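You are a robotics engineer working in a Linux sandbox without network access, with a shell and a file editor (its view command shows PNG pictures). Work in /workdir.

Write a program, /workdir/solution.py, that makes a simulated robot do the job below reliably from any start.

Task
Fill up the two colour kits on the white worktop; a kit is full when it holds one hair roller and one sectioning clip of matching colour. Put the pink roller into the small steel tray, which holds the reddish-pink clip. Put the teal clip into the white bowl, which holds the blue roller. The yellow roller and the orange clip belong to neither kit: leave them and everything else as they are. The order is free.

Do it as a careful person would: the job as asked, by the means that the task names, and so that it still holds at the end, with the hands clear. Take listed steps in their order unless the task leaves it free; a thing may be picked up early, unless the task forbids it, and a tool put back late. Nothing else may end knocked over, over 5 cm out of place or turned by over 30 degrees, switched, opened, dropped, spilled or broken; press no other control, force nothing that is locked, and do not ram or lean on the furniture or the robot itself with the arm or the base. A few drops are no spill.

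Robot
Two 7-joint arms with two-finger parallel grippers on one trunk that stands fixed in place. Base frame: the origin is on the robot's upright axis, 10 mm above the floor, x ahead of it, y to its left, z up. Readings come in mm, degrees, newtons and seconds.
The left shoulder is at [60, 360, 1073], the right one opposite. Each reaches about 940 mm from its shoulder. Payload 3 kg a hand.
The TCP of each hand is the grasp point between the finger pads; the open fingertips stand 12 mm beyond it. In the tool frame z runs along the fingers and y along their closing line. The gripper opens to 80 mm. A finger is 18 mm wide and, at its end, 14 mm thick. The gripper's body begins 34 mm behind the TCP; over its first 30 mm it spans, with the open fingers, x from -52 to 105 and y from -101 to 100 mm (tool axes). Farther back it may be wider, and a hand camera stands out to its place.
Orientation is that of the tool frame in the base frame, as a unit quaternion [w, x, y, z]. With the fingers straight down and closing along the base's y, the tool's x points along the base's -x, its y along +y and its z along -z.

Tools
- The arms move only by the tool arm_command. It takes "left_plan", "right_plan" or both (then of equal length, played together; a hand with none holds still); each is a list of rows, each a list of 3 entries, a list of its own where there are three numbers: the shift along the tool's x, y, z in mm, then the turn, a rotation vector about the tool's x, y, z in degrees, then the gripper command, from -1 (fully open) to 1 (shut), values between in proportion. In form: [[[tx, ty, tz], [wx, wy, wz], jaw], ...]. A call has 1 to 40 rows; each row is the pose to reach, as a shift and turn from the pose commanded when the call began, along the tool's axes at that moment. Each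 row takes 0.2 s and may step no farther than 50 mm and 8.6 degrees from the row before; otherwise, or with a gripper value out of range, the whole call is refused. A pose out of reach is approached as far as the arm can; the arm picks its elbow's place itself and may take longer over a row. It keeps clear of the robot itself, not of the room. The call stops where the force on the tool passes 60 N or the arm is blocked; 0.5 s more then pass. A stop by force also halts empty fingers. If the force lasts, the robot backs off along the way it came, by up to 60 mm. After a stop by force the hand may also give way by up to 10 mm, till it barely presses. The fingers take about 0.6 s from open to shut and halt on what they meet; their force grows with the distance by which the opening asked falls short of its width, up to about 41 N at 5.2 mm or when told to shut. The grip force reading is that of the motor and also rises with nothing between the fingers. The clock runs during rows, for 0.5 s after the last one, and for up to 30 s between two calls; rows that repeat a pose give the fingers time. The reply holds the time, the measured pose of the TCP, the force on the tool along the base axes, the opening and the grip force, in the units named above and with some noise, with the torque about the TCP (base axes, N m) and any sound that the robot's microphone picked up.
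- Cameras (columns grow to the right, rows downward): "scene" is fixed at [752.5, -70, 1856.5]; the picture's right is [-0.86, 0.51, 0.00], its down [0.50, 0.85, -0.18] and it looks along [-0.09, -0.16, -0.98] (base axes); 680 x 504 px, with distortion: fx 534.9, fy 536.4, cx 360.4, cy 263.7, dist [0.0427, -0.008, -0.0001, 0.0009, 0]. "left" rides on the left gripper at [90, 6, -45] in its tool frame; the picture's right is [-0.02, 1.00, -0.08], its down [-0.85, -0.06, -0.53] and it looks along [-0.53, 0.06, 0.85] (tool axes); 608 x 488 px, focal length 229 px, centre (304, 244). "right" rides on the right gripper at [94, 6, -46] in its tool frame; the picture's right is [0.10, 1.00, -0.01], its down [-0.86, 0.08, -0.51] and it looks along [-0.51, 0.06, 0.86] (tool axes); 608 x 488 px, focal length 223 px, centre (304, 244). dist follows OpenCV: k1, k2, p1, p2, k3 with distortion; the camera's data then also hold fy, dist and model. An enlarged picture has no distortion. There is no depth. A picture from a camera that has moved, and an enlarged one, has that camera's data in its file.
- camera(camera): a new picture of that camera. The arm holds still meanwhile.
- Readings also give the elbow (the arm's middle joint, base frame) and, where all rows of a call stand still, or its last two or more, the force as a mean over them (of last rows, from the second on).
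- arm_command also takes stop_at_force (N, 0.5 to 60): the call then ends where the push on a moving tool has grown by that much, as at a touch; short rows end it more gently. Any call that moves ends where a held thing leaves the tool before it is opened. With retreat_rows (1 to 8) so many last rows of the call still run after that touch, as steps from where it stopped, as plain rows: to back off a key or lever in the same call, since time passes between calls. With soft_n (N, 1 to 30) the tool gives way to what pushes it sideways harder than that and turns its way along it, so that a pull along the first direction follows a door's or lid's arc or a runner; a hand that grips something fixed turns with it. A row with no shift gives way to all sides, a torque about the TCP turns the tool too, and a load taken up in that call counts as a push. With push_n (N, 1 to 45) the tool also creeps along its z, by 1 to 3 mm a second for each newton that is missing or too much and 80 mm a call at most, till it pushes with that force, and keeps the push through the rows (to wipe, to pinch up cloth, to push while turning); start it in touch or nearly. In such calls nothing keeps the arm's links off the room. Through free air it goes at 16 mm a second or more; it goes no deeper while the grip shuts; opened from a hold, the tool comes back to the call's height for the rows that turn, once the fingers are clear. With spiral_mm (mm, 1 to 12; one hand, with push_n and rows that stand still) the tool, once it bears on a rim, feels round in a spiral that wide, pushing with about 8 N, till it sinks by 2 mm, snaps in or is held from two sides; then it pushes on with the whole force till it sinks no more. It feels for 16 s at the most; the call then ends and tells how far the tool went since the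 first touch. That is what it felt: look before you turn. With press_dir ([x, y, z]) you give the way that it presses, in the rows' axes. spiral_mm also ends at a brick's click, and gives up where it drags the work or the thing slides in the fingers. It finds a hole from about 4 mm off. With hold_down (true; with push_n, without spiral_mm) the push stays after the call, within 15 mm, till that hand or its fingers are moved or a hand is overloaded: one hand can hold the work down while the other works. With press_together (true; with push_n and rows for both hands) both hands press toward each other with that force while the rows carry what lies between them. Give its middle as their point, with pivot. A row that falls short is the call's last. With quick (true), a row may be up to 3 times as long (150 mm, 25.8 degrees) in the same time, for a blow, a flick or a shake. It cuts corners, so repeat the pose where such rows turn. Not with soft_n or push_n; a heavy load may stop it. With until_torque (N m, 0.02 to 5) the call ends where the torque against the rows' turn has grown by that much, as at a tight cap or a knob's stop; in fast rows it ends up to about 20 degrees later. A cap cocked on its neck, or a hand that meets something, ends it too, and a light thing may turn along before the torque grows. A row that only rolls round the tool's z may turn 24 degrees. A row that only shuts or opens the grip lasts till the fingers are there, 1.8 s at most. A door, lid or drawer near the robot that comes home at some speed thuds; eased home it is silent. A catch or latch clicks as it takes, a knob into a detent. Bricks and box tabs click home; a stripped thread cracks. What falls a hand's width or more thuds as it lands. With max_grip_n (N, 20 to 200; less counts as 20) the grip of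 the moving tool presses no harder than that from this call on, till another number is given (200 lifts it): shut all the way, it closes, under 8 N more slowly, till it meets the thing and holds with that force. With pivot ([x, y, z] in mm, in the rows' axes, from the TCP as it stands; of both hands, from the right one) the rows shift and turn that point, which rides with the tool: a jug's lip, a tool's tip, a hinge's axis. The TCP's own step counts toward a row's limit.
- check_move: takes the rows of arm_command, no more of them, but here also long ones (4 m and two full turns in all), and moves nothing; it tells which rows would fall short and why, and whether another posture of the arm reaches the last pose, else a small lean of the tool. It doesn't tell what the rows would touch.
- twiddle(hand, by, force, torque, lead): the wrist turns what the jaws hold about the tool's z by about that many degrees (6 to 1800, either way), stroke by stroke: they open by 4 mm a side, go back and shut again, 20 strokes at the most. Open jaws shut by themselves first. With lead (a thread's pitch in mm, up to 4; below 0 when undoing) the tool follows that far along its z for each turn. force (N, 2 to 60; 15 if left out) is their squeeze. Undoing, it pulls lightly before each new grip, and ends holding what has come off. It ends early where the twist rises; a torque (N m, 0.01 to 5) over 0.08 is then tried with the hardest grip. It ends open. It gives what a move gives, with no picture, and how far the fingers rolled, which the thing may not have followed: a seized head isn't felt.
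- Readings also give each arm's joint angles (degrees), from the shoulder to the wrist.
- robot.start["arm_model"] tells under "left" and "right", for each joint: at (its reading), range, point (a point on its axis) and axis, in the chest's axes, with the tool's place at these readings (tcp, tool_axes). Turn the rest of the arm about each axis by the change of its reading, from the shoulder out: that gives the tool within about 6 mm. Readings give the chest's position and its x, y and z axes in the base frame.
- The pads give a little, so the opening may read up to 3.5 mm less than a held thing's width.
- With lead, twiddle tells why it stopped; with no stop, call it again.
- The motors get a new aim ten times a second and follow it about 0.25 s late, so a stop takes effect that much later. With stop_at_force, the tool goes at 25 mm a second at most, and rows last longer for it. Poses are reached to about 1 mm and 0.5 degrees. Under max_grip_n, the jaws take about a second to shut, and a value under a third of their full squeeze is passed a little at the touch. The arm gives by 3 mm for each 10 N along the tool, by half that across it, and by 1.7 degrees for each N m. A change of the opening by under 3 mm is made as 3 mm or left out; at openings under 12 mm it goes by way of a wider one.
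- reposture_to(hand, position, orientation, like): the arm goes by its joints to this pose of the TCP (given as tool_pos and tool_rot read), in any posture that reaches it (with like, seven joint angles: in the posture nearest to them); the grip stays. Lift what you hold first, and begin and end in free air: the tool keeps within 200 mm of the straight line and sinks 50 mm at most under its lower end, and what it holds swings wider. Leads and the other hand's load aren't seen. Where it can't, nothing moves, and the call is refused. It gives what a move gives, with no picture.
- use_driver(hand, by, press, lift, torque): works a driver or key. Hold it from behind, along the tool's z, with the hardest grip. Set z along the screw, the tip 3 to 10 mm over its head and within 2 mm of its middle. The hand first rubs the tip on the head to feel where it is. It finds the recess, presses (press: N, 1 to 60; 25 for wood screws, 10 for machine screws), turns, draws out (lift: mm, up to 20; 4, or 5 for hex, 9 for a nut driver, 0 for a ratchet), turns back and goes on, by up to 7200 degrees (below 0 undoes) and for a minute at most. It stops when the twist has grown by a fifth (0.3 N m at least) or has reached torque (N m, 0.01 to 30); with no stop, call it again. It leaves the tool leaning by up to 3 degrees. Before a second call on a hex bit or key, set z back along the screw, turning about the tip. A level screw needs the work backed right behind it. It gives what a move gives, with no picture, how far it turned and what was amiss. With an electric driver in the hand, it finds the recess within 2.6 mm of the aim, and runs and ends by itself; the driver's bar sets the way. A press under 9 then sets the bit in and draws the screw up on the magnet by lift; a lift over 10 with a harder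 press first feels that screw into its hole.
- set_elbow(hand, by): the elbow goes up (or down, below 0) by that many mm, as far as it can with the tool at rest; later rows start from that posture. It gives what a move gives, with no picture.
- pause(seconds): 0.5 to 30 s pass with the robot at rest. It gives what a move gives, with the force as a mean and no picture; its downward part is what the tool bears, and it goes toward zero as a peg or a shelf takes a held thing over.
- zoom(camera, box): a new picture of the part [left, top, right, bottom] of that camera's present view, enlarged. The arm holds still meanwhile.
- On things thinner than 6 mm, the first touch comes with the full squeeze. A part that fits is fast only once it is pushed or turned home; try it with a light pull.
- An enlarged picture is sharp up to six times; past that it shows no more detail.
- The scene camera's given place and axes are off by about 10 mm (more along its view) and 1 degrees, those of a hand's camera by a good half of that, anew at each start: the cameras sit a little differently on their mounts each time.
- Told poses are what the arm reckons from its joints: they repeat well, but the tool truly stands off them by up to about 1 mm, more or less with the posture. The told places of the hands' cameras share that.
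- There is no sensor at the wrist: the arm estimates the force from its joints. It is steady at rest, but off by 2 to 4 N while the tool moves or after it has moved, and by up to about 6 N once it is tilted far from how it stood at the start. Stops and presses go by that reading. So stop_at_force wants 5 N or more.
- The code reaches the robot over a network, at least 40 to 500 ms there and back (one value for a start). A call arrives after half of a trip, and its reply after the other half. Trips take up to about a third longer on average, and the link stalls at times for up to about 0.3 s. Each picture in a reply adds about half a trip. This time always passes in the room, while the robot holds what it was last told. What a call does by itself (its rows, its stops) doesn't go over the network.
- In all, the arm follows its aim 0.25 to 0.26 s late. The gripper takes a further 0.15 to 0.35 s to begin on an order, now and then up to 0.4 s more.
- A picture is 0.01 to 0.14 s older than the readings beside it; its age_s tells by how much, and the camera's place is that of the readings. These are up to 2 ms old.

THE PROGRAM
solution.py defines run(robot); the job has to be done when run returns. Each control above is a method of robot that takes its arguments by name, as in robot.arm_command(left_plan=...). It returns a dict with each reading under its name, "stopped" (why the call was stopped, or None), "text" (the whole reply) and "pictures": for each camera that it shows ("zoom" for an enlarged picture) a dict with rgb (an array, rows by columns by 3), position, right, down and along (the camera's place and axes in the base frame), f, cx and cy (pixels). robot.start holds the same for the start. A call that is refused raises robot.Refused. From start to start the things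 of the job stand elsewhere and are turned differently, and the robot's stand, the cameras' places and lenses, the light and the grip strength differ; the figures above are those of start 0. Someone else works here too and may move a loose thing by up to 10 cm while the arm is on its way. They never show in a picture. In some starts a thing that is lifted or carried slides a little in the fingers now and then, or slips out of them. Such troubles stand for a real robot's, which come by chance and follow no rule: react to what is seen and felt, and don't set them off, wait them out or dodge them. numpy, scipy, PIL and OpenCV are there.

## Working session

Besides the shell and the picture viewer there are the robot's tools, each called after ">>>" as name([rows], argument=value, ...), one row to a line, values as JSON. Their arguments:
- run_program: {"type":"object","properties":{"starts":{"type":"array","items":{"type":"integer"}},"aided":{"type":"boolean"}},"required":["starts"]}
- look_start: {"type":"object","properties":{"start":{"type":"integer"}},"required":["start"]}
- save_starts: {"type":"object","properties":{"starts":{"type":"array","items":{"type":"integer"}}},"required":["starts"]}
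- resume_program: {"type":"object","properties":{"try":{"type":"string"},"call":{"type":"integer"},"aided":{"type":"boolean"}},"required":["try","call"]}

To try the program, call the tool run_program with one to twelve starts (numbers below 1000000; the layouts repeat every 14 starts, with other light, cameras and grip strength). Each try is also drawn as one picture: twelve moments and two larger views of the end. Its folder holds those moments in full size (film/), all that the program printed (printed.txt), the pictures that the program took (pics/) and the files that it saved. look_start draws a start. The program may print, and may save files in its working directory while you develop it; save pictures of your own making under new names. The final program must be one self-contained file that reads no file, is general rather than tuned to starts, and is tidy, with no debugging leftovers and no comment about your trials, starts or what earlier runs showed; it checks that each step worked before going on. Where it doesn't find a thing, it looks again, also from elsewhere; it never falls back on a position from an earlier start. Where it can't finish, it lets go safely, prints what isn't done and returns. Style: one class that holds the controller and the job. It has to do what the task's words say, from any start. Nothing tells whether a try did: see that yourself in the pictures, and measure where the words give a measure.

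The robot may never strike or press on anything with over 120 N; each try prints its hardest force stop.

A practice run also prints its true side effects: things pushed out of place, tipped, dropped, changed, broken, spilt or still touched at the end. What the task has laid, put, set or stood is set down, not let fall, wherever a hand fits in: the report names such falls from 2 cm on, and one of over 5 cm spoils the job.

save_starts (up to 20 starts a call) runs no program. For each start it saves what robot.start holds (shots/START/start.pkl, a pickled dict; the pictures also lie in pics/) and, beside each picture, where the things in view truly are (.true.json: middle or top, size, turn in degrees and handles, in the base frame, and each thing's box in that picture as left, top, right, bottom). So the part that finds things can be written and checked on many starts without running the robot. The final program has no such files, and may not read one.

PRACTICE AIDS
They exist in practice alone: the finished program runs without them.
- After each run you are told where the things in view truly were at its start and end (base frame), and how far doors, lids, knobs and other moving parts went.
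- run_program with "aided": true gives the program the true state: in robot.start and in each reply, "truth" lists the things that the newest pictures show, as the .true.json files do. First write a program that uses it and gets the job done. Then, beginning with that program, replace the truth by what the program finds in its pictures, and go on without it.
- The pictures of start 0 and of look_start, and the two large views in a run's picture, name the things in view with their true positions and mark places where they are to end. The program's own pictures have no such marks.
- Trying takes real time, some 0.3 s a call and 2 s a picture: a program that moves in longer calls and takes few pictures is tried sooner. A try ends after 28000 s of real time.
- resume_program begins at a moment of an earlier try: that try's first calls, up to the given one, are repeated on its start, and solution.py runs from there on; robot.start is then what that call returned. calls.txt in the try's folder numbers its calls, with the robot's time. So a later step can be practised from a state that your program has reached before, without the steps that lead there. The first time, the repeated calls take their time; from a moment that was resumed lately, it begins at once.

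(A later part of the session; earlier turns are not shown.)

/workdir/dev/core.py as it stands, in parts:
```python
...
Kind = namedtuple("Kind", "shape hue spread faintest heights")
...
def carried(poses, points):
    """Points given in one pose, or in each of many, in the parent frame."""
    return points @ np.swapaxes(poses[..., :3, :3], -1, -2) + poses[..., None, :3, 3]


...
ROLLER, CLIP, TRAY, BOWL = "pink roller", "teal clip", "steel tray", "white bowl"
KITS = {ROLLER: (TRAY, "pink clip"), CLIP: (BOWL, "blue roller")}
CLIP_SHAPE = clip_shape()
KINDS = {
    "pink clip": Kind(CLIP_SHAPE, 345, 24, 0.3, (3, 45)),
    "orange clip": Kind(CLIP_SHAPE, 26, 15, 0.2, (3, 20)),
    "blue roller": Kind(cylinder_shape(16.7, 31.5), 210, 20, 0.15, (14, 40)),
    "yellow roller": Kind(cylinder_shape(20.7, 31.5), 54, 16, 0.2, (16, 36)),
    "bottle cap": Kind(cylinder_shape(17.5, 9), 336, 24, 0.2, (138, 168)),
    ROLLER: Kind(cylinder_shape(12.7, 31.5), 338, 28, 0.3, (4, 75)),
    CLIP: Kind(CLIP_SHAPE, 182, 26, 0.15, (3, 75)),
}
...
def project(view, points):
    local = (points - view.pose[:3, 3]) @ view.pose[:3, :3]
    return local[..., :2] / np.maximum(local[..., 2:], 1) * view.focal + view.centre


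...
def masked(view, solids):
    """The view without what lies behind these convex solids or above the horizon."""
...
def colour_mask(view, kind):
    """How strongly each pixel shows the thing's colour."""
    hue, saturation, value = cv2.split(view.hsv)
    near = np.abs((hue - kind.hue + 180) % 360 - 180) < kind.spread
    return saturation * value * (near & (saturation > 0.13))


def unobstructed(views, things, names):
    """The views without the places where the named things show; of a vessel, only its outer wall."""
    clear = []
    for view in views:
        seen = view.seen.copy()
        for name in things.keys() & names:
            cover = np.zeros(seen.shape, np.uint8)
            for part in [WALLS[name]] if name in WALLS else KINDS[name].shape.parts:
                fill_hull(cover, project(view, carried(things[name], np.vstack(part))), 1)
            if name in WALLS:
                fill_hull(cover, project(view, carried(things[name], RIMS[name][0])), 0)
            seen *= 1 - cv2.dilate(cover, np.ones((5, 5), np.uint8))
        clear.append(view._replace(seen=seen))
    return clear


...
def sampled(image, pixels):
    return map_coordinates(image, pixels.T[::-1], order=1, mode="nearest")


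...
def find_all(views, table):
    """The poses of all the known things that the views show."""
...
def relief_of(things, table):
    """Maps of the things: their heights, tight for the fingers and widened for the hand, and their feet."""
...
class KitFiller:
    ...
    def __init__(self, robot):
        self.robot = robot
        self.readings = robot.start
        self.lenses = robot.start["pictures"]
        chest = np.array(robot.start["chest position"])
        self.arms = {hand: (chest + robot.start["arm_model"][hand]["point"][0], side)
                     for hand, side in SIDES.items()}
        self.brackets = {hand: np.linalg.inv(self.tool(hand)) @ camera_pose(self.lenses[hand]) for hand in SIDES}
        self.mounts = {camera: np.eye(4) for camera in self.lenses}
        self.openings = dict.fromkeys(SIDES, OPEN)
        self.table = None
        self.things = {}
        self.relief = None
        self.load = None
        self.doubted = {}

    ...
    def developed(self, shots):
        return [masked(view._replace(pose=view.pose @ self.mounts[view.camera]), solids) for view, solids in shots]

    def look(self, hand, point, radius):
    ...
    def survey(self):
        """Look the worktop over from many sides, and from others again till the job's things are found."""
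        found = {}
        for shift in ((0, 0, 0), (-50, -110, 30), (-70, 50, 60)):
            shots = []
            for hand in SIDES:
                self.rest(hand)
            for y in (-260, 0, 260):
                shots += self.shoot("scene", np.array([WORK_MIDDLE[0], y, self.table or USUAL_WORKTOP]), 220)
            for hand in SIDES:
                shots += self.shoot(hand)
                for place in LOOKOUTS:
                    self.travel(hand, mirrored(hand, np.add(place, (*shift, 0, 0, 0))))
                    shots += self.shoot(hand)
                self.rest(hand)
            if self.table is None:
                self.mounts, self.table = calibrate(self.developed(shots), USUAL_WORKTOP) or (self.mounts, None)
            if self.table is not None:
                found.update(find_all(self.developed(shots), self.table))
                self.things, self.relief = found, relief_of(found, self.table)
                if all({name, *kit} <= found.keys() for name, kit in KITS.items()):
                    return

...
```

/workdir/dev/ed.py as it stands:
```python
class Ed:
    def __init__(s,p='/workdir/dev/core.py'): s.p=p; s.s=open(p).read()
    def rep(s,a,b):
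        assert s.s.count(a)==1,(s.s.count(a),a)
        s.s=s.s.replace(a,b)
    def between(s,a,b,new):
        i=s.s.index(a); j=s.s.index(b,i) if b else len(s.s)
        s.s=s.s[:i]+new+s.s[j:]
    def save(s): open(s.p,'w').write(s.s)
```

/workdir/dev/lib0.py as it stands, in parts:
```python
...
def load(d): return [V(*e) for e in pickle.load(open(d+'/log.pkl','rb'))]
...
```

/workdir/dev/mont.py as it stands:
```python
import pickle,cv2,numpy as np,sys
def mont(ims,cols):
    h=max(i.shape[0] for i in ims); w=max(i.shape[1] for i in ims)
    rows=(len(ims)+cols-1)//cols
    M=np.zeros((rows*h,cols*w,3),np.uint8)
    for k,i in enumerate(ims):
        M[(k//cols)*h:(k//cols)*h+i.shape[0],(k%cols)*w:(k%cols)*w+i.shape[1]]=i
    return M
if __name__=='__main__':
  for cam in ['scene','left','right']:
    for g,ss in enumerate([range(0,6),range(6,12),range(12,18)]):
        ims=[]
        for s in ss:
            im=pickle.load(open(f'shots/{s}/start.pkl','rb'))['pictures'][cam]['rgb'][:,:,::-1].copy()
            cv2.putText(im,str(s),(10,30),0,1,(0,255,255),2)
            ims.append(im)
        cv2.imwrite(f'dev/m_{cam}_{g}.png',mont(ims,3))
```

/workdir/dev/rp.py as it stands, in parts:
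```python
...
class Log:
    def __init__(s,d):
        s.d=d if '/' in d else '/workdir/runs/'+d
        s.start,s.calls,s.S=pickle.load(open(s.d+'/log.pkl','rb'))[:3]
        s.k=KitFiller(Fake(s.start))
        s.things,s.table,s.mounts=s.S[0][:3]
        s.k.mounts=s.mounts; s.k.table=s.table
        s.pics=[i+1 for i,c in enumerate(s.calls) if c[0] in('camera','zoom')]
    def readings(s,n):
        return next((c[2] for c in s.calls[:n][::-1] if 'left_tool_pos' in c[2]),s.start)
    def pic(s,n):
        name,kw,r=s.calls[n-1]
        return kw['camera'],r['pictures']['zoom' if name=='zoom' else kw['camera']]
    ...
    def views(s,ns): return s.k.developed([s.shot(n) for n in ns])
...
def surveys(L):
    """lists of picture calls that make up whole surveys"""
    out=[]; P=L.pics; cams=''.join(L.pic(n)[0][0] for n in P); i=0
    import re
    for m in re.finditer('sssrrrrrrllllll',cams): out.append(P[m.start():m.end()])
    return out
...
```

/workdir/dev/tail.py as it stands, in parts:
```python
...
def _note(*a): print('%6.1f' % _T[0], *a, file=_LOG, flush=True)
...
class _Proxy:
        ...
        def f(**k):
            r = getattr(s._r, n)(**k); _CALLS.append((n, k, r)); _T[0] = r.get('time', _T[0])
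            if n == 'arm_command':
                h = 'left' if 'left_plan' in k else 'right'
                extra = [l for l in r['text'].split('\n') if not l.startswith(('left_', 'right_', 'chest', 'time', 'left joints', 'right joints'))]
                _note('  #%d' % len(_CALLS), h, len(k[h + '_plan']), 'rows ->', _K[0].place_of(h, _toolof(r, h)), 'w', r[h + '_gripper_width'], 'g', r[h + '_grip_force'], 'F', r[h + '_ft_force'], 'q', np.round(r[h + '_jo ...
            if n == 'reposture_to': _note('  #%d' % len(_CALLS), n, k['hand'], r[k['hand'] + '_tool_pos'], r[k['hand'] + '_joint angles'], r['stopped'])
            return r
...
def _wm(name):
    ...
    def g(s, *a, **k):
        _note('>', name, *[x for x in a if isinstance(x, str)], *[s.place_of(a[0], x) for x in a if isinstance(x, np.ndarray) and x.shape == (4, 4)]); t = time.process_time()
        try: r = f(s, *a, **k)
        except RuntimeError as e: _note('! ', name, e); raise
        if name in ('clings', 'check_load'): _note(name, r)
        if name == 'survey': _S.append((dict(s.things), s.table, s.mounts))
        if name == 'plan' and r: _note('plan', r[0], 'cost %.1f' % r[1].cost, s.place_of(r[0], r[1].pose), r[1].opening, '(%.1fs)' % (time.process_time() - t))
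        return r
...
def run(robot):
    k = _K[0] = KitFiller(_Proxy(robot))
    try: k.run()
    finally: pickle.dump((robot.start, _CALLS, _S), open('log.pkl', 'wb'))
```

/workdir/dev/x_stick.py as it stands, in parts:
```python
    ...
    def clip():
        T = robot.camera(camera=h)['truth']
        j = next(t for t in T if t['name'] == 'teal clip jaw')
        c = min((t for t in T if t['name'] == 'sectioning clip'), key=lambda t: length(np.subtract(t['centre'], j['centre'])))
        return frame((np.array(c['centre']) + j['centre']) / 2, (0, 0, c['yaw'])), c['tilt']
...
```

>>> run_program(starts=[11,3,1,6], aided=true)

```text
start 11: the program ran to its end; ended at 255 s after 155 calls; force stops 0; side effects: none; picture: runs/012_start11/film.png
truly, at the start (base frame, mm): small hair roller middle [663.0, -401.0, 935.0], turned -86.0 degrees; pin tray middle [701.0, -269.0, 913.0], turned -179.0 degrees; sectioning clip middle [640.0, -192.0, 910.0], turned 168.0 degrees; tint bowl middle [747.0, -106.0, 933.0], turned -175.0 degrees; lid middle [807.0, 40.0, 1056.0], turned -49.0 degrees; tint bowl middle [663.0, 53.0, 933.0], turned 174.0 degrees; sectioning clip middle [564.0, -346.0, 910.0], turned 174.0 degrees; orange clip jaw middle [564.0, -334.0, 910.0], turned to -0.0 degrees (shut 0.0, open 32.0); developer bottle middle [807.0, 40.0, 982.0], turned -49.0 degrees; tint brush middle [610.0, 204.0, 906.0], turned -168.0 degrees; medium hair roller middle [747.0, -106.0, 925.0], turned -175.0 degrees; hair grip middle [695.0, -296.0, 908.0], turned -179.0 degrees; sectioning clip middle [721.0, -278.0, 924.0], turned -178.0 degrees; hair grip middle [695.0, -270.0, 908.0], turned -174.0 degrees; hair grip middle [707.0,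 -283.0, 908.0], turned 176.0 degrees; pink clip jaw middle [719.0, -267.0, 923.0], turned to -0.0 degrees (shut 0.0, open 32.0)
truly, at the end (base frame, mm): small hair roller middle [711.0, -247.0, 921.0], turned -179.0 degrees; pin tray middle [702.0, -268.0, 913.0], turned -179.0 degrees; sectioning clip middle [756.0, -103.0, 949.0], turned -89.0 degrees; tint bowl middle [747.0, -106.0, 933.0], turned -175.0 degrees; sectioning clip middle [564.0, -346.0, 910.0], turned 174.0 degrees; orange clip jaw middle [564.0, -334.0, 910.0], turned to -0.0 degrees (shut 0.0, open 32.0); hair grip middle [696.0, -295.0, 908.0], turned -179.0 degrees; tint brush middle [610.0, 204.0, 906.0], turned -168.0 degrees; hair grip middle [695.0, -269.0, 908.0], turned -174.0 degrees; hair grip middle [707.0, -281.0, 908.0], turned 176.0 degrees; sectioning clip middle [721.0, -277.0, 924.0], turned -178.0 degrees; pink clip jaw middle [719.0, -266.0, 923.0], turned to -0.0 degrees (shut 0.0, open 32.0); hair grip middle [695.0, -234.0, 908.0], turned -179.0 degrees
truly, parts that move: orange clip jaw turns from 0 (shut) to 32 (open) degrees: -0 at the start, -0 to -0 on the way, -0 at the end; pink clip jaw turns from 0 (shut) to 32 (open) degrees: -0 at the start, -0 to -0 on the way, -0 at the end; teal clip jaw turns from 0 (shut) to 32 (open) degrees: -0 at the start, -0 to -0 on the way, -0 at the end; kitchen scale tare button slides from 0 (shut) to 2 (open) mm: -0 at the start, -0 to -0 on the way, -0 at the end

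start 3: the program ran to its end; ended at 308 s after 180 calls; force stops 0; side effects: none; picture: runs/012_start3/film.png
truly, at the start (base frame, mm): small hair roller middle [735.0, -223.0, 923.0], turned -166.0 degrees; pin tray middle [749.0, -78.0, 920.0], turned 180.0 degrees; sectioning clip middle [585.0, -23.0, 916.0], turned -20.0 degrees; tint bowl middle [746.0, 116.0, 940.0], turned -159.0 degrees; lid middle [740.0, 324.0, 1062.0], turned -65.0 degrees; tint bowl middle [636.0, 243.0, 940.0], turned -176.0 degrees; developer bottle middle [740.0, 324.0, 989.0], turned -65.0 degrees; medium hair roller middle [746.0, 116.0, 931.0], turned -159.0 degrees; sectioning clip middle [605.0, -166.0, 916.0], turned -176.0 degrees; orange clip jaw middle [603.0, -155.0, 916.0], turned to -0.0 degrees (shut 0.0, open 32.0); measuring jug middle [900.0, 248.0, 982.0], turned 43.0 degrees; hair grip middle [743.0, -104.0, 914.0], turned 180.0 degrees; sectioning clip middle [768.0, -87.0, 930.0], turned 180.0 degrees; pink clip jaw middle [767.0, -76.0, 930.0], turned to -0.0 degrees (shut 0.0, open 32.0); hair grip middle [755.0, -91.0, 914.0], turned 175.0 degrees; teal clip jaw middle [582.0, -34.0, 916.0], turned to -0.0 degrees (shut 0.0, open 32.0)
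truly, at the end (base frame, mm): small hair roller middle [757.0, -57.0, 929.0], turned 177.0 degrees; pin tray middle [749.0, -78.0, 920.0], turned 180.0 degrees; sectioning clip middle [752.0, 116.0, 955.0], turned -89.0 degrees; tint bowl middle [746.0, 116.0, 940.0], turned -159.0 degrees; lid middle [740.0, 324.0, 1062.0], turned -65.0 degrees; tint brush middle [638.0, 427.0, 912.0], turned -173.0 degrees; tint bowl middle [636.0, 243.0, 940.0], turned -176.0 degrees; developer bottle middle [740.0, 324.0, 989.0], turned -65.0 degrees; sectioning clip middle [605.0, -166.0, 916.0], turned -176.0 degrees; orange clip jaw middle [603.0, -155.0, 916.0], turned to -0.0 degrees (shut 0.0, open 32.0)
truly, parts that move: orange clip jaw turns from 0 (shut) to 32 (open) degrees: -0 at the start, -0 to -0 on the way, -0 at the end; pink clip jaw turns from 0 (shut) to 32 (open) degrees: -0 at the start, -0 to -0 on the way, -0 at the end; teal clip jaw turns from 0 (shut) to 32 (open) degrees: -0 at the start, -0 to -0 on the way, -0 at the end; kitchen scale tare button slides from 0 (shut) to 2 (open) mm: -0 at the start, -0 to -0 on the way, -0 at the end
Looking again: the pink roller is not seen where it was.

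start 1: the program ran to its end; ended at 239 s after 144 calls; force stops 0; side effects: none; picture: runs/012_start1/film.png
truly, at the start (base frame, mm): small hair roller middle [666.0, -68.0, 934.0], turned 104.0 degrees; pin tray middle [845.0, -35.0, 912.0], turned -179.0 degrees; sectioning clip middle [652.0, 60.0, 909.0], turned -6.0 degrees; tint bowl middle [830.0, 115.0, 933.0], turned -179.0 degrees; sectioning clip middle [689.0, -175.0, 909.0], turned -178.0 degrees; orange clip jaw middle [688.0, -163.0, 909.0], turned to -0.0 degrees (shut 0.0, open 32.0); teal clip jaw middle [652.0, 49.0, 909.0], turned to -0.0 degrees (shut 0.0, open 32.0); tint bowl middle [733.0, 233.0, 933.0], turned -178.0 degrees; tint brush middle [672.0, 386.0, 905.0], turned -146.0 degrees; hair grip middle [839.0, -62.0, 907.0], turned -179.0 degrees; kitchen scale tare button middle [698.0, 509.0, 922.0], slid to -0.0 (shut 0.0, open 2.0); hair grip middle [838.0, -36.0, 907.0], turned -174.0 degrees; lid middle [900.0, 328.0, 1055.0], turned -125.0 degrees; hair grip middle [850.0, -49.0, 907.0], turned 176.0 degrees
truly, at the end (base frame, mm): small hair roller middle [848.0, -16.0, 922.0], turned 176.0 degrees; pin tray middle [845.0, -35.0, 912.0], turned -179.0 degrees; sectioning clip middle [840.0, 119.0, 948.0], turned -89.0 degrees; tint bowl middle [830.0, 115.0, 933.0], turned -179.0 degrees; kitchen scale tare button middle [698.0, 509.0, 922.0], slid to -0.0 (shut 0.0, open 2.0); tint brush middle [672.0, 386.0, 905.0], turned -146.0 degrees
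truly, parts that move: orange clip jaw turns from 0 (shut) to 32 (open) degrees: -0 at the start, -0 to -0 on the way, -0 at the end; teal clip jaw turns from 0 (shut) to 32 (open) degrees: -0 at the start, -0 to -0 on the way, -0 at the end; kitchen scale tare button slides from 0 (shut) to 2 (open) mm: -0 at the start, -0 to -0 on the way, -0 at the end; pink clip jaw turns from 0 (shut) to 32 (open) degrees: -0 at the start, -0 to -0 on the way, -0 at the end

start 6: the program ran to its end; ended at 268 s after 149 calls; force stops 0; side effects: none; picture: runs/012_start6/film.png
truly, at the start (base frame, mm): small hair roller middle [633.0, -260.0, 941.0], turned -131.0 degrees; pin tray middle [746.0, -90.0, 919.0], turned 178.0 degrees; sectioning clip middle [603.0, -33.0, 916.0], turned -78.0 degrees; tint bowl middle [715.0, 54.0, 940.0], turned -168.0 degrees; sectioning clip middle [589.0, -217.0, 916.0], turned -179.0 degrees; orange clip jaw middle [587.0, -206.0, 916.0], turned to -0.0 degrees (shut 0.0, open 32.0); lid middle [765.0, 295.0, 1062.0], turned -111.0 degrees; tint bowl middle [641.0, 190.0, 940.0], turned -179.0 degrees; developer bottle middle [765.0, 295.0, 988.0], turned -111.0 degrees; tint brush middle [590.0, 390.0, 912.0], turned 170.0 degrees; medium hair roller middle [715.0, 54.0, 931.0], turned -168.0 degrees; teal clip jaw middle [592.0, -36.0, 916.0], turned to -0.0 degrees (shut 0.0, open 32.0); hair grip middle [739.0, -116.0, 914.0], turned 178.0 degrees; sectioning clip middle [765.0, -99.0, 930.0], turned 180.0 degrees; hair grip middle [751.0, -104.0, 914.0], turned 173.0 degrees; kitchen scale tare button middle [634.0, 462.0, 928.0], slid to -0.0 (shut 0.0, open 2.0)
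truly, at the end (base frame, mm): small hair roller middle [727.0, -69.0, 928.0], turned -4.0 degrees; pin tray middle [746.0, -90.0, 919.0], turned 178.0 degrees; sectioning clip middle [718.0, 46.0, 955.0], turned -91.0 degrees; tint bowl middle [716.0, 49.0, 940.0], turned -168.0 degrees; kitchen scale tare button middle [634.0, 462.0, 928.0], slid to -0.0 (shut 0.0, open 2.0); tint brush middle [590.0, 390.0, 912.0], turned 170.0 degrees; sectioning clip middle [589.0, -217.0, 916.0], turned -179.0 degrees; orange clip jaw middle [587.0, -206.0, 916.0], turned to -0.0 degrees (shut 0.0, open 32.0); lid middle [765.0, 295.0, 1062.0], turned -111.0 degrees; tint bowl middle [641.0, 190.0, 940.0], turned -179.0 degrees; kitchen scale middle [720.0, 517.0, 918.0], turned -90.0 degrees; developer bottle middle [765.0, 295.0, 988.0], turned -111.0 degrees
truly, parts that move: orange clip jaw turns from 0 (shut) to 32 (open) degrees: -0 at the start, -0 to -0 on the way, -0 at the end; teal clip jaw turns from 0 (shut) to 32 (open) degrees: -0 at the start, -0 to -0 on the way, -0 at the end; kitchen scale tare button slides from 0 (shut) to 2 (open) mm: -0 at the start, -0 to -0 on the way, -0 at the end; pink clip jaw turns from 0 (shut) to 32 (open) degrees: -0 at the start, -0 to -0 on the way, -0 at the end
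```

```bash
cd /workdir && cat > dev/n.sh <<'E'
#!/bin/bash
for d in "$@"; do echo "== $d"; grep -v -E "^ *[0-9.]+ +#[0-9]+ (left|right) .*\] *$|find_rims|find (orange|yellow|bottle)|> (survey|check_load|clings|locate|plan)" runs/$d/notes.txt | sed -E 's/ zup [-0-9.]+//; s/ \([0-9.]+s\)//; s/  +/ /g' | cut -c1-190; done
E
chmod +x dev/n.sh; dev/n.sh 012_start3 012_start6
```

```text
== 012_start3
 26.6 #18 reposture_to right [401.0, -430.2, 1179.6] [7.5, -50.6, -20.1, 148.0, -2.5, 66.1, -42.2] None
 47.5 #31 reposture_to left [399.4, 429.7, 1179.4] [7.5, -51.1, -20.2, 148.3, -2.5, 66.1, -41.8] None
 47.5 calibrate 909.7695936795861
 47.5 find pink clip [766.8 -80.9 933. ] yaw 179.4 pitch -8.3 score 0.70 w 13.1 | err [162.2 79.3 17. ] true yaw -176.0 tilt 1
 47.5 find blue roller [746.4 116. 933.1] yaw 21.0 pitch 0.1 score 0.91 w 10.2 | err [ 11.4 339. 10.1] true yaw -166.0 tilt 0
 47.5 find pink roller [ 734.6 -223.4 924.9] yaw 14.2 pitch -0.0 score 0.87 w 13.7 | err [-0.4 -0.4 1.9] true yaw -166.0 tilt 0
 47.5 find teal clip [582.1 -29.5 917.4] yaw -20.3 pitch 0.3 score 0.74 w 15.0 | err [-0.9 -1. 1.4] true yaw -20.0 tilt 1
 47.5 plan right cost 0.7 [ 716.1 -228. 927.5 3.9 -19.7 194.4] 40
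 72.1 fit pink roller [ 741.2 -216.7 922.5] yaw 22.2 pitch -0.0 score 0.00 w 2.4 | err [-59.8 -21.7 -1.5] true yaw -165.0 tilt 7
 72.1 ! locate the pink roller is not seen where it was
 122.7 #65 reposture_to left [399.4, 429.0, 1182.2] [7.3, -51.0, -19.6, 147.9, -2.9, 66.6, -41.3] None
 122.7 find pink clip [766.8 -80.8 933.3] yaw 179.4 pitch -8.3 score 0.70 w 13.0 | err [162.2 79.4 17.3] true yaw -176.0 tilt 1
 122.7 find blue roller [746.3 116. 933.1] yaw 20.8 pitch -0.1 score 0.91 w 10.1 | err [-54.7 311. 9.1] true yaw -165.0 tilt 7
 122.7 find pink roller [ 801.2 -195. 925. ] yaw 14.4 pitch 0.5 score 0.89 w 13.9 | err [0.2 0. 1. ] true yaw -165.0 tilt 7
 122.7 find teal clip [582. -29.5 917.4] yaw -20.3 pitch 0.3 score 0.76 w 15.0 | err [-1. -1. 1.4] true yaw -20.0 tilt 1
 122.7 plan left cost 0.0 [578.3 -28.1 923.3 0. -0. -20.3] 26
 136.6 fit teal clip [582.4 -28.7 916.3] yaw -20.6 pitch 0.0 score 0.96 w 2.0 | err [-0.6 -0.3 0.3] true yaw -20.0 tilt 1
 143.9 fit teal clip [583.3 -29. 916.3] yaw -20.6 pitch 0.0 score 0.92 w 1.0 | err [ 0.3 -0.5 0.3] true yaw -20.0 tilt 1
 143.9 > lower left [578.7 -27.3 923.3 0. -0. -20.6]
 152.6 fit teal clip [582.4 -28.3 956.6] yaw -20.0 pitch 0.2 score 0.91 w 1.1 | err [-0.6 0.1 -0.4] true yaw -20.0 tilt 0
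 152.6 check_load 0.46438156867269587
 152.6 > put teal clip left
 156.9 fit teal clip [ 748.2 120.1 1007.7] yaw -88.2 pitch -10.8 score 0.71 w 1.0 | err [-1. 2.2 -0.3] true yaw -89.0 tilt 10
 156.9 check_load 2.603281691886457
 156.9 fit_rims white bowl [746.6 118. 909.8] yaw -3.0 pitch 0.0 score 0.60 w 1.8 | err [ 0.6 2. -30.2] true yaw -159.0 tilt 0
 159.2 fit teal clip [747.6 117.2 982.5] yaw -90.8 pitch 0.9 score 0.72 w 1.0 | err [-0.6 1.1 -0.5] true yaw -91.0 tilt 1
 159.2 check_load 1.5602973281769164
 159.2 > lower left [747.5 121.3 964.9 -0.4 1.1 -92. ]
 165.9 fit teal clip [743.9 120.3 975.9] yaw -90.6 pitch 1.0 score 0.29 w 0.8 | err [-2.3 4.4 20.9] true yaw -89.0 tilt 1
 165.9 fit teal clip [755.6 118.5 976.7] yaw -91.8 pitch 0.9 score 0.19 w 0.7 | err [ 9.4 2.6 21.7] true yaw -89.0 tilt 1
 165.9 clings False
 193.8 #108 reposture_to right [399.4, -430.7, 1180.2] [7.2, -51.0, -19.9, 148.2, -2.7, 66.2, -41.7] None
 215.4 #121 reposture_to left [399.2, 429.1, 1180.6] [7.2, -51.0, -19.7, 148.1, -2.5, 66.4, -41.5] None
 215.4 find pink clip [766.7 -80.8 933.4] yaw 179.4 pitch -8.4 score 0.70 w 13.1 | err [162.1 79.4 17.4] true yaw -176.0 tilt 1
 215.4 find blue roller [746. 115.7 933.4] yaw 20.5 pitch 0.3 score 0.65 w 10.2 | err [-55. 310.7 9.4] true yaw -165.0 tilt 7
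 215.4 find pink roller [ 801.2 -195. 925.1] yaw 14.4 pitch 0.4 score 0.91 w 13.9 | err [ 0.2 -0. 1.1] true yaw -165.0 tilt 7
 215.4 find teal clip [745. 116.2 956.2] yaw -89.3 pitch 0.3 score 0.77 w 7.6 | err [-1.2 0.3 1.2] true yaw -89.0 tilt 1
 215.4 plan right cost 0.6 [ 782.7 -199.7 927.5 4.3 -19.6 194.5] 40
 232.1 fit pink roller [ 800.5 -195.8 922.5] yaw 15.0 pitch 0.0 score 0.88 w 2.1 | err [-0.5 -0.8 -1.5] true yaw -165.0 tilt 7
 238.4 fit pink roller [ 799.9 -195.3 922.5] yaw 15.6 pitch 0.0 score 1.00 w 1.0 | err [-1.1 -0.3 -1.5] true yaw -165.0 tilt 7
 238.4 > lower right [ 782.2 -200.7 927.5 4.5 -19.5 195.2]
 246.4 fit pink roller [ 801.2 -195.4 963.3] yaw 15.7 pitch -3.5 score 0.79 w 1.1 | err [0.2 0.6 0.3] true yaw -166.0 tilt 0
 246.4 check_load 3.069613807212581
 246.4 > put pink roller right
 249.5 fit pink roller [760.4 -56.2 989.5] yaw 1.6 pitch -22.8 score 0.81 w 1.3 | err [-0.6 0.8 -0.5] true yaw 179.0 tilt 25
 249.5 check_load 4.3080699846582355
 249.5 fit_rims steel tray [748.8 -78. 909.8] yaw -0.0 pitch 0.0 score 0.64 w 2.0 | err [ -0.2 0. -10.2] true yaw 180.0 tilt 0
 251.6 fit pink roller [763.4 -57. 967.9] yaw -0.2 pitch -24.8 score 0.66 w 1.1 | err [ 1.4 -0. 1.9] true yaw 177.0 tilt 23
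 251.6 check_load 5.6354229361375365
 253.7 fit pink roller [762.5 -55.9 966.5] yaw 0.4 pitch -25.6 score 0.64 w 1.1 | err [0.5 0.1 1.5] true yaw 178.0 tilt 23
 253.7 check_load 0.46178549894935894
 253.7 > lower right [743.6 -56.5 952.8 4. -1.1 176.4]
 260.0 fit pink roller [763.8 -60.9 962.8] yaw -2.2 pitch -25.2 score 0.22 w 0.9 | err [ 6.8 -3.9 33.8] true yaw 177.0 tilt 12
 260.0 fit pink roller [763.6 -62.7 961.8] yaw 0.9 pitch -25.0 score 0.29 w 0.9 | err [ 6.6 -5.7 32.8] true yaw 177.0 tilt 12
 260.0 clings False
 308.0 #180 reposture_to left [398.4, 429.5, 1180.3] [7.1, -51.1, -19.6, 148.2, -2.9, 66.5, -41.6] None
 308.0 find pink clip [766.2 -81.9 931.7] yaw -179.3 pitch -10.0 score 0.51 w 12.9 | err [161.6 78.3 15.7] true yaw -176.0 tilt 1
 308.0 find blue roller [746. 115.9 933.4] yaw 20.5 pitch 0.2 score 0.67 w 10.2 | err [-11. 172.9 4.4] true yaw 177.0 tilt 12
 308.0 find pink roller [757.4 -55.7 932.6] yaw 177.0 pitch 0.2 score 0.55 w 5.5 | err [0.4 1.3 3.6] true yaw 177.0 tilt 12
 308.0 find teal clip [745. 116.1 956.2] yaw -89.2 pitch 0.3 score 0.81 w 7.6 | err [-1.2 0.2 1.2] true yaw -89.0 tilt 1
== 012_start6
 28.8 #18 reposture_to right [399.4, -429.5, 1181.4] [7.3, -51.0, -19.7, 148.1, -2.8, 66.3, -41.9] None
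 50.0 calibrate 909.2470289657294
 50.0 find pink clip [763.9 -94. 932.4] yaw 179.8 pitch -9.1 score 0.71 w 12.3 | err [166.6 -59.8 16.4] true yaw -78.0 tilt 1
 50.0 find blue roller [716.1 53.3 932.8] yaw 12.0 pitch -0.8 score 0.90 w 12.1 | err [ 83.1 313.3 -8.2] true yaw -131.0 tilt 90
 50.0 find pink roller [ 633.5 -261.1 941.3] yaw 93.1 pitch -87.4 score 0.79 w 10.9 | err [ 0.5 -1.1 0.3] true yaw -131.0 tilt 90
 50.0 find teal clip [596.8 -34.7 917.3] yaw -77.7 pitch -0.8 score 0.85 w 14.9 | err [-0.5 -0.5 1.3] true yaw -78.0 tilt 1
 50.0 plan left cost 0.9 [ 628.5 -260.8 959.7 -2.5 -39.9 -183.6] 40
 72.9 fit pink roller [ 634.1 -260.3 940.7] yaw 91.0 pitch -90.0 score 0.70 w 2.5 | err [ 1.1 -0.3 -0.3] true yaw -131.0 tilt 90
 80.2 fit pink roller [ 633.3 -260.8 940.7] yaw 89.9 pitch -90.0 score 0.73 w 1.0 | err [ 0.3 -0.8 -0.3] true yaw -131.0 tilt 90
 80.2 > lower left [ 629.1 -259.8 959.7 -3.9 -39.8 -185.6]
 88.6 fit pink roller [ 632.8 -260.1 978.8] yaw -18.6 pitch -86.2 score 0.97 w 1.0 | err [-0.2 -0.1 -1.2] true yaw -37.0 tilt 90
 88.6 check_load 3.4479176046555784
 88.6 > put pink roller left
 96.0 fit pink roller [732.7 -68.2 991.8] yaw -3.9 pitch -26.0 score 0.89 w 0.6 | err [ 0.7 0.8 -1.2] true yaw -3.0 tilt 149
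 96.0 check_load 3.553760066369472
 96.0 fit_rims steel tray [746.8 -90. 909.2] yaw -2.0 pitch 0.0 score 0.61 w 2.0 | err [ 0.8 0. -9.8] true yaw 178.0 tilt 0
 99.3 fit pink roller [734.6 -69.8 966.5] yaw -1.6 pitch -22.4 score 0.58 w 0.6 | err [ 1.6 0.2 -0.5] true yaw -2.0 tilt 151
 99.3 check_load 2.100181780776113
 99.3 > lower left [717.8 -69.9 953.9 5.9 -25.1 -7.7]
 107.1 fit pink roller [735. -75.1 962.6] yaw -1.0 pitch -21.7 score 0.07 w 0.4 | err [ 8. -6.1 34.6] true yaw -4.0 tilt 135
 107.1 fit pink roller [735.5 -67.8 962.8] yaw -1.7 pitch -21.8 score 0.03 w 0.5 | err [ 8.5 1.2 34.8] true yaw -4.0 tilt 135
 107.1 clings False
 138.0 #73 reposture_to right [400.9, -430.1, 1180.4] [7.5, -50.6, -20.0, 147.9, -2.7, 66.3, -41.9] None
 161.1 #86 reposture_to left [399.7, 430.0, 1179.9] [7.4, -50.7, -20.0, 147.9, -2.6, 66.6, -41.6] None
 161.1 find pink clip [763.3 -95.2 931.1] yaw -177.8 pitch -11.2 score 0.56 w 12.4 | err [166. -61. 15.1] true yaw -78.0 tilt 1
 161.1 find blue roller [716.1 53.3 932.8] yaw 12.0 pitch -0.9 score 0.89 w 12.1 | err [-10.9 122.3 4.8] true yaw -4.0 tilt 135
 161.1 find pink roller [727.8 -69.2 930.6] yaw 176.4 pitch 0.1 score 0.67 w 4.7 | err [ 0.8 -0.2 2.6] true yaw -4.0 tilt 135
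 161.1 find teal clip [596.8 -34.6 917.6] yaw -77.7 pitch -0.6 score 0.83 w 14.8 | err [-0.5 -0.4 1.6] true yaw -78.0 tilt 1
 161.1 plan right cost 4.1 [598.3 -41.5 922.7 0. -0. 82.3] 34
 177.0 fit teal clip [596.9 -34.5 915.7] yaw -77.6 pitch -0.0 score 0.96 w 2.0 | err [-0.4 -0.3 -0.3] true yaw -78.0 tilt 1
 185.2 fit teal clip [597.2 -34.7 915.7] yaw -77.6 pitch -0.0 score 0.96 w 1.0 | err [-0.2 -0.5 -0.3] true yaw -78.0 tilt 1
 185.2 > lower right [598.4 -41.3 922.7 0. -0. 82.4]
 194.2 fit teal clip [599.3 -35.2 955.8] yaw -97.6 pitch 0.4 score 0.93 w 1.2 | err [-0.9 -0.9 -0.2] true yaw -97.0 tilt 0
 194.2 check_load 0.8736843596039867
 194.2 > put teal clip right
 198.2 fit teal clip [ 717.1 56.9 1009.6] yaw -90.8 pitch -9.9 score 0.70 w 1.2 | err [-1.1 -1.2 0.6] true yaw -91.0 tilt 10
 198.2 check_load 1.0550772987587325
 198.2 fit_rims white bowl [717.1 51.4 909.2] yaw 1.5 pitch 0.0 score 0.48 w 1.8 | err [ 2.1 -2.6 -30.8] true yaw -168.0 tilt 0
 201.0 fit teal clip [715.7 67.6 985.6] yaw -87.2 pitch -9.5 score 0.42 w 1.2 | err [-0.5 8.6 2.6] true yaw -90.0 tilt 11
 201.0 check_load 11.017687503192235
 204.6 fit teal clip [714.1 56.4 988. ] yaw -61.8 pitch 6.0 score 0.59 w 0.7 | err [-6.7 9. 6. ] true yaw -63.0 tilt 4
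 204.6 check_load 11.026844128085566
 208.1 fit teal clip [716.5 55.3 987.8] yaw -90.4 pitch 2.1 score 0.38 w 0.7 | err [-1.7 10.2 7.8] true yaw -91.0 tilt 7
 208.1 fit teal clip [716.7 48.4 985.4] yaw -88.0 pitch 32.3 score 0.20 w 0.5 | err [-1.5 3.3 5.4] true yaw -91.0 tilt 7
 208.1 fit teal clip [716.6 56.2 987.8] yaw -87.5 pitch 0.2 score 0.36 w 0.8 | err [-1.6 11.1 7.8] true yaw -91.0 tilt 7
 208.1 fit teal clip [716.8 46.9 987. ] yaw -90.9 pitch 2.1 score 0.33 w 0.9 | err [-1.4 1.8 7. ] true yaw -91.0 tilt 7
 208.1 fit teal clip [716.9 45.4 987.1] yaw -88.8 pitch 32.3 score 0.20 w 0.4 | err [-1.3 0.3 7.1] true yaw -91.0 tilt 7
 208.1 fit teal clip [716.8 43.1 986.5] yaw -90.9 pitch -14.8 score 0.26 w 1.1 | err [-1.4 -2. 6.5] true yaw -91.0 tilt 7
 208.1 fit teal clip [716.5 59.4 984.7] yaw -86.1 pitch -5.6 score 0.40 w 1.0 | err [-1.7 14.3 4.7] true yaw -91.0 tilt 7
 208.1 check_load 9.661524008302893
 208.1 > lower right [716.6 37.1 962.1 6.9 0.5 89.1]
 216.0 fit teal clip [719.2 60.4 984.4] yaw -88.7 pitch -3.2 score 0.11 w 0.7 | err [ 7. 14.3 29.4] true yaw -91.0 tilt 5
 216.0 fit teal clip [708.4 60.2 983.5] yaw -89.0 pitch -4.3 score 0.06 w 0.6 | err [-3.8 14.1 28.5] true yaw -91.0 tilt 5
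 216.0 clings False
 247.0 #137 reposture_to right [400.1, -430.4, 1181.7] [7.3, -50.7, -19.7, 147.8, -2.9, 66.6, -41.5] None
 268.3 find pink clip [763. -95.2 931.8] yaw -177.9 pitch -10.4 score 0.57 w 12.4 | err [ 50.8 -141.3 -23.2] true yaw -91.0 tilt 5
 268.3 find blue roller [716.3 50.3 933.3] yaw -168.6 pitch 1.3 score 0.70 w 12.2 | err [-10.7 119.3 5.3] true yaw -4.0 tilt 135
 268.3 find pink roller [728. -69.3 929.8] yaw -3.6 pitch 0.7 score 0.67 w 4.8 | err [ 1. -0.3 1.8] true yaw -4.0 tilt 135
 268.3 find teal clip [712.4 45.3 956.3] yaw -91.2 pitch -5.7 score 0.84 w 7.7 | err [ 0.2 -0.8 1.3] true yaw -91.0 tilt 5
```

```bash
cd /workdir && cat > /tmp/c.py <<'E'
import sys; sys.path.insert(0,'/workdir/dev')
from rp import *
L=Log('012_start6')
ns=[n for n in L.pics if 197<L.calls[n-1][2].get('time',L.readings(n)['time'])<218 and L.pic(n)[0]=='right']
print(ns)
ims=[]
for n in ns:
    v=L.views([n])[0]; im=np.ascontiguousarray(L.pic(n)[1]['rgb'][:,:,::-1]); m=colour_mask(v,KINDS[CLIP])
    h=v.hsv.copy(); hh=np.clip((h[...,0]-150)/80,0,1); hm=cv2.applyColorMap((hh*255).astype(np.uint8),cv2.COLORMAP_JET); hm[(h[...,1]<0.13)|(h[...,0]<150)|(h[...,0]>240)]=0
    mm=cv2.cvtColor(np.clip(m*600,0,255).astype(np.uint8),cv2.COLOR_GRAY2BGR); mm[v.seen<.5,2]=120
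    s=np.s_[110:488,170:420]
    ims.append(np.vstack([im[s],mm[s],hm[s]]))
cv2.imwrite('/tmp/o.png',np.hstack(ims))
E
python3 /tmp/c.py
```

```text
[103, 107, 111, 115, 119]
```

View /tmp/o.png

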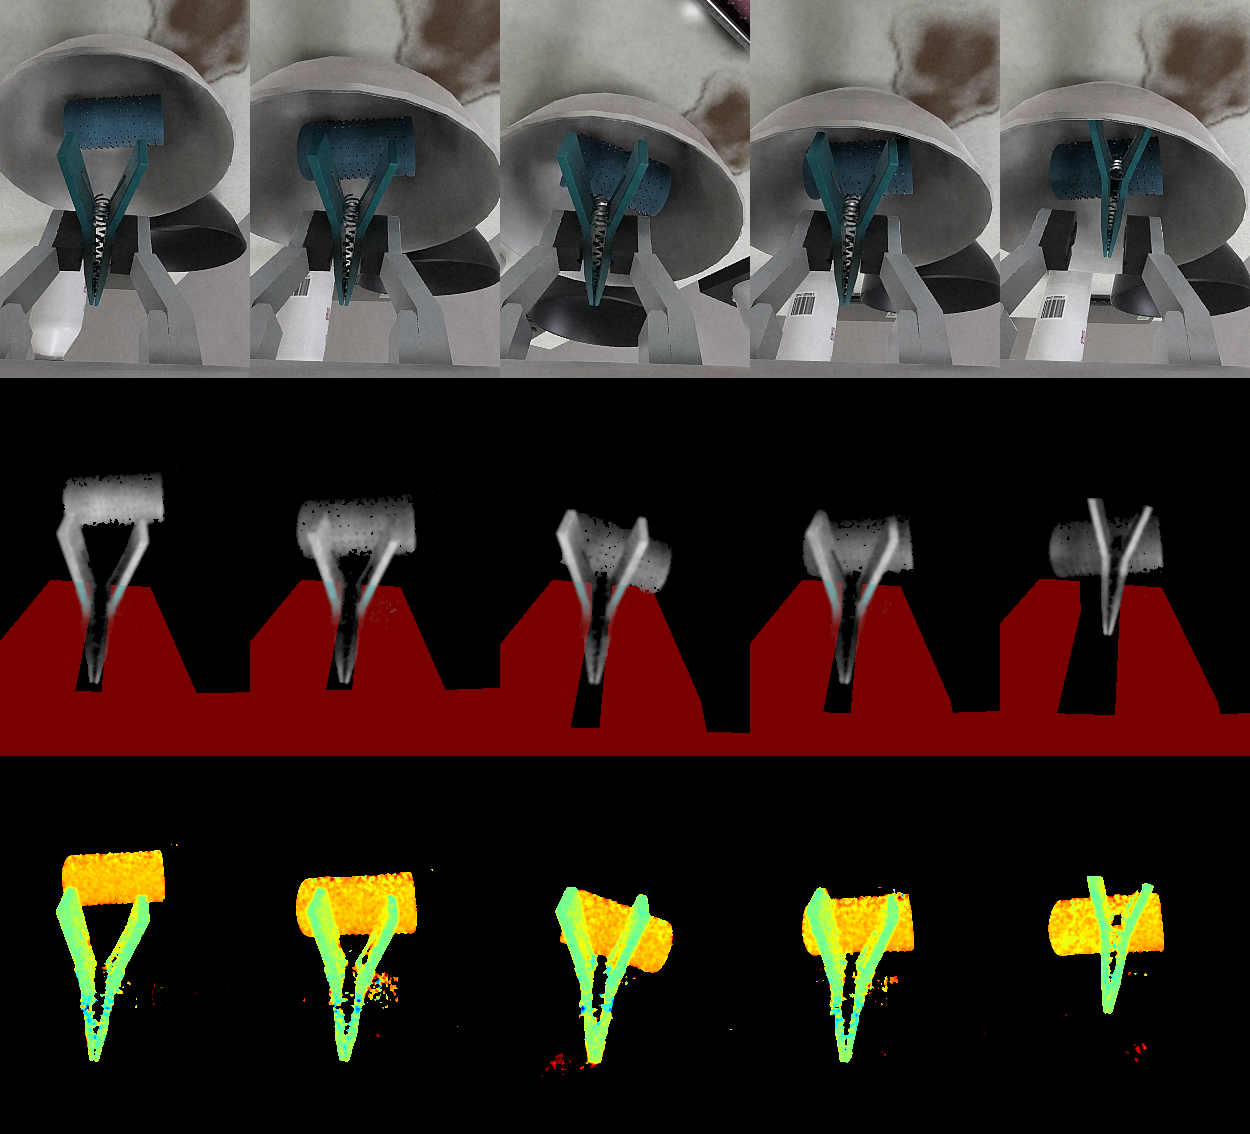

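```bash
cd /workdir && cat > /tmp/h.py <<'E'
import sys,glob; sys.path.insert(0,'/workdir/dev')
from rp import *
ds=['006_start0']+['007_start%d'%i for i in range(1,8)]+['008_start%d'%i for i in range(8,14)]
for d in ds:
    L=Log(d); vs=L.views(surveys(L)[0]); o=[]
    for name in (CLIP,'blue roller',ROLLER,'pink clip'):
        k=KINDS[name]; s=name[:6]
        for cam in ('scene','right','left'):
            H=[];S=[]
            for v in vs:
                if v.camera!=cam or name not in L.things: continue
                px=np.rint(project(v,carried(L.things[name],k.shape.skin))).astype(int)
                px=px[(px>=0).all(1)&(px<v.seen.shape[::-1]).all(1)]
                h=v.hsv[px[:,1],px[:,0]]; off=(h[:,0]-k.hue+180)%360-180
                ok=(v.seen[px[:,1],px[:,0]]>.5)&(abs(off)<45)&(h[:,1]>.2)
                H+=list(off[ok]+k.hue); S+=list(h[ok,1])
            s+=' %3.0f~%.0f/%.2f'%(np.median(H),np.subtract(*np.percentile(H,[84,16]))/2,np.median(S)) if H else ' -'
        o.append(s)
    print(d[9:],' | '.join(o))
E
python3 /tmp/h.py
```

```text
0 teal c 192~1/0.22 191~2/0.34 189~1/0.33 | blue r 210~1/0.39 211~1/0.43 209~1/0.41 | pink r 347~3/0.28 344~3/0.33 345~2/0.33 | pink c 350~2/0.37 351~2/0.53 348~2/0.50
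1 teal c 183~1/0.28 182~1/0.43 186~3/0.36 | blue r 207~1/0.42 206~1/0.44 209~1/0.42 | pink r 349~5/0.30 343~3/0.32 348~3/0.33 | pink c 344~1/0.40 344~2/0.54 347~3/0.55
2 teal c 190~1/0.29 187~2/0.31 191~2/0.33 | blue r 207~1/0.45 205~1/0.46 207~1/0.44 | pink r 343~3/0.29 339~4/0.34 342~4/0.32 | pink c 348~2/0.37 347~2/0.55 349~2/0.48
3 teal c 186~4/0.30 188~2/0.33 181~4/0.31 | blue r 208~1/0.46 210~1/0.40 206~2/0.40 | pink r 345~3/0.40 344~3/0.32 340~4/0.35 | pink c 346~3/0.44 349~2/0.47 344~3/0.53
4 teal c 182~1/0.39 185~1/0.43 189~2/0.41 | blue r 202~1/0.39 205~2/0.42 207~2/0.41 | pink r 330~3/0.28 333~2/0.33 338~4/0.35 | pink c 342~1/0.37 344~1/0.52 349~4/0.53
5 teal c 190~2/0.41 189~3/0.40 188~2/0.38 | blue r 211~1/0.45 210~1/0.48 209~1/0.45 | pink r 347~3/0.33 344~2/0.35 343~4/0.37 | pink c 350~1/0.47 348~2/0.52 346~2/0.56
6 teal c 190~2/0.26 190~2/0.38 189~2/0.31 | blue r 204~1/0.38 205~2/0.43 204~1/0.38 | pink r 347~8/0.39 348~4/0.45 348~4/0.46 | pink c 347~1/0.41 348~2/0.52 348~3/0.50
7 teal c 184~2/0.24 184~2/0.35 181~3/0.30 | blue r 203~1/0.45 206~1/0.46 202~2/0.39 | pink r 334~2/0.37 338~3/0.37 331~3/0.34 | pink c 341~1/0.36 346~2/0.50 340~2/0.55
8 teal c 187~1/0.34 184~2/0.38 186~2/0.35 | blue r 207~1/0.43 206~2/0.42 206~1/0.42 | pink r 339~3/0.28 338~4/0.30 339~3/0.33 | pink c 346~1/0.46 345~2/0.49 345~2/0.55
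9 teal c 192~2/0.33 191~2/0.44 193~2/0.33 | blue r 209~1/0.45 209~1/0.41 210~2/0.38 | pink r 345~5/0.35 348~4/0.32 347~2/0.33 | pink c 352~1/0.43 353~2/0.55 353~3/0.52
10 teal c 185~2/0.22 184~3/0.33 189~7/0.33 | blue r 202~1/0.40 203~1/0.40 207~1/0.42 | pink r 335~2/0.37 333~6/0.36 340~6/0.37 | pink c 344~2/0.45 345~3/0.50 351~4/0.58
11 teal c 187~2/0.36 189~1/0.40 190~3/0.43 | blue r 206~2/0.40 207~1/0.43 209~1/0.42 | pink r 342~4/0.29 341~4/0.33 349~4/0.34 | pink c 351~2/0.43 353~2/0.52 356~2/0.58
12 teal c 194~2/0.43 190~2/0.47 195~2/0.41 | blue r 209~1/0.40 207~1/0.40 210~2/0.38 | pink r 343~3/0.28 341~4/0.31 347~3/0.31 | pink c 356~1/0.43 352~2/0.53 355~3/0.53
13 teal c 191~2/0.36 193~1/0.41 186~2/0.36 | blue r 209~1/0.41 211~1/0.42 207~2/0.38 | pink r 346~2/0.33 346~2/0.30 341~6/0.28 | pink c 353~2/0.48 356~2/0.53 350~4/0.54
```

```bash
cd /workdir && cat > /tmp/e.py <<'E'
import sys; sys.path.insert(0,'/workdir/dev')
from ed import Ed
e=Ed()
e.rep("CLIP: Kind(CLIP_SHAPE, 182, 26,","CLIP: Kind(CLIP_SHAPE, 181, 22,")
e.rep('''def unobstructed(views''','''def hue_error(kind, views, pose):
    """By how much the views show a thing off its usual hue."""
    errors = [0]
    for view in views:
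        pixels = project(view, carried(pose, kind.shape.skin))
        columns, rows = np.rint(pixels[sampled(view.seen, pixels) > 0.9]).astype(int).T
        hue, saturation, _ = view.hsv[rows, columns].T
        errors.extend(hue[(saturation > 0.2) & (np.abs(hue - kind.hue) < kind.spread)] - kind.hue)
    return np.median(errors)


def unobstructed(views''')
e.rep('''        self.openings = dict.fromkeys''','''        self.tints = dict.fromkeys(self.lenses, 0)
        self.openings = dict.fromkeys''')
e.rep('''        return [masked(view._replace(pose=view.pose @ self.mounts[view.camera]), solids) for view, solids in shots]
''','''        """Views corrected for their camera's mount and tint, without the robot in them."""
        return [masked(view._replace(pose=view.pose @ self.mounts[view.camera],
                                     hsv=view.hsv - np.float32([self.tints[view.camera], 0, 0])), solids)
                for view, solids in shots]

    def match_tints(self, views):
        """Set each camera's hues by the blue roller, so that teal can be told from its blue."""
        blue = KITS[CLIP][1]
        for camera in self.tints if blue in self.things else ():
            own = [view for view in views if view.camera == camera]
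            self.tints[camera] += hue_error(KINDS[blue], own, self.things[blue])
''')
e.rep('''                found.update(find_all(self.developed(shots), self.table))
                self.things, self.relief = found, relief_of(found, self.table)
''','''                views = self.developed(shots)
                found.update(find_all(views, self.table))
                self.things, self.relief = found, relief_of(found, self.table)
                self.match_tints(views)
''')
e.save()
t=Ed('/workdir/dev/tail.py')
t.rep("_S.append((dict(s.things), s.table, s.mounts))","_S.append((dict(s.things), s.table, s.mounts, dict(s.tints))); _note('tints', *['%.1f' % v for v in s.tints.values()])")
t.rep("        try: r = f(s, *a, **k)\n","        if name in ('clings', 'check_load', 'locate'): _E.append((name, len(_CALLS), s.load and tuple(s.load), dict(s.things), [x for x in a if isinstance(x, str)], len(a[-1]) if a else 0))\n        try: r = f(s, *a, **k)\n")
t.rep("_S = []","_S = []; _E = []")
t.rep("_CALLS, _S)","_CALLS, _S, _E)")
t.save()
r=Ed('/workdir/dev/rp.py')
r.rep("s.start,s.calls,s.S=pickle.load(open(s.d+'/log.pkl','rb'))[:3]","P=pickle.load(open(s.d+'/log.pkl','rb')); s.start,s.calls,s.S=P[:3]; s.E=P[3] if len(P)>3 else []")
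r.rep("s.k.mounts=s.mounts; s.k.table=s.table","s.k.mounts=s.mounts; s.k.table=s.table\n        if len(s.S[0])>3: s.k.tints=s.S[0][3]")
r.save()
E
python3 /tmp/e.py && cat > /tmp/b.py <<'E'
import sys,time; sys.path.insert(0,'/workdir/dev')
from rp import *
L=Log('012_start6'); k=L.k; k.things=L.things
for i in range(2): k.match_tints(L.views(surveys(L)[i])); print(k.tints)
E
python3 /tmp/b.py && cat dev/core.py dev/tail.py > solution.py; df -h /workdir | tail -1; du -sh runs
```

```text
{'scene': np.float64(-5.62457275390625), 'right': np.float64(-4.854461669921875), 'left': np.float64(-6.460693359375)}
{'scene': np.float64(-5.6213531494140625), 'right': np.float64(-4.7073822021484375), 'left': np.float64(-6.4664764404296875)}
/dev/vda        252G  3.9G   78G   5% /
2.3G	runs
```

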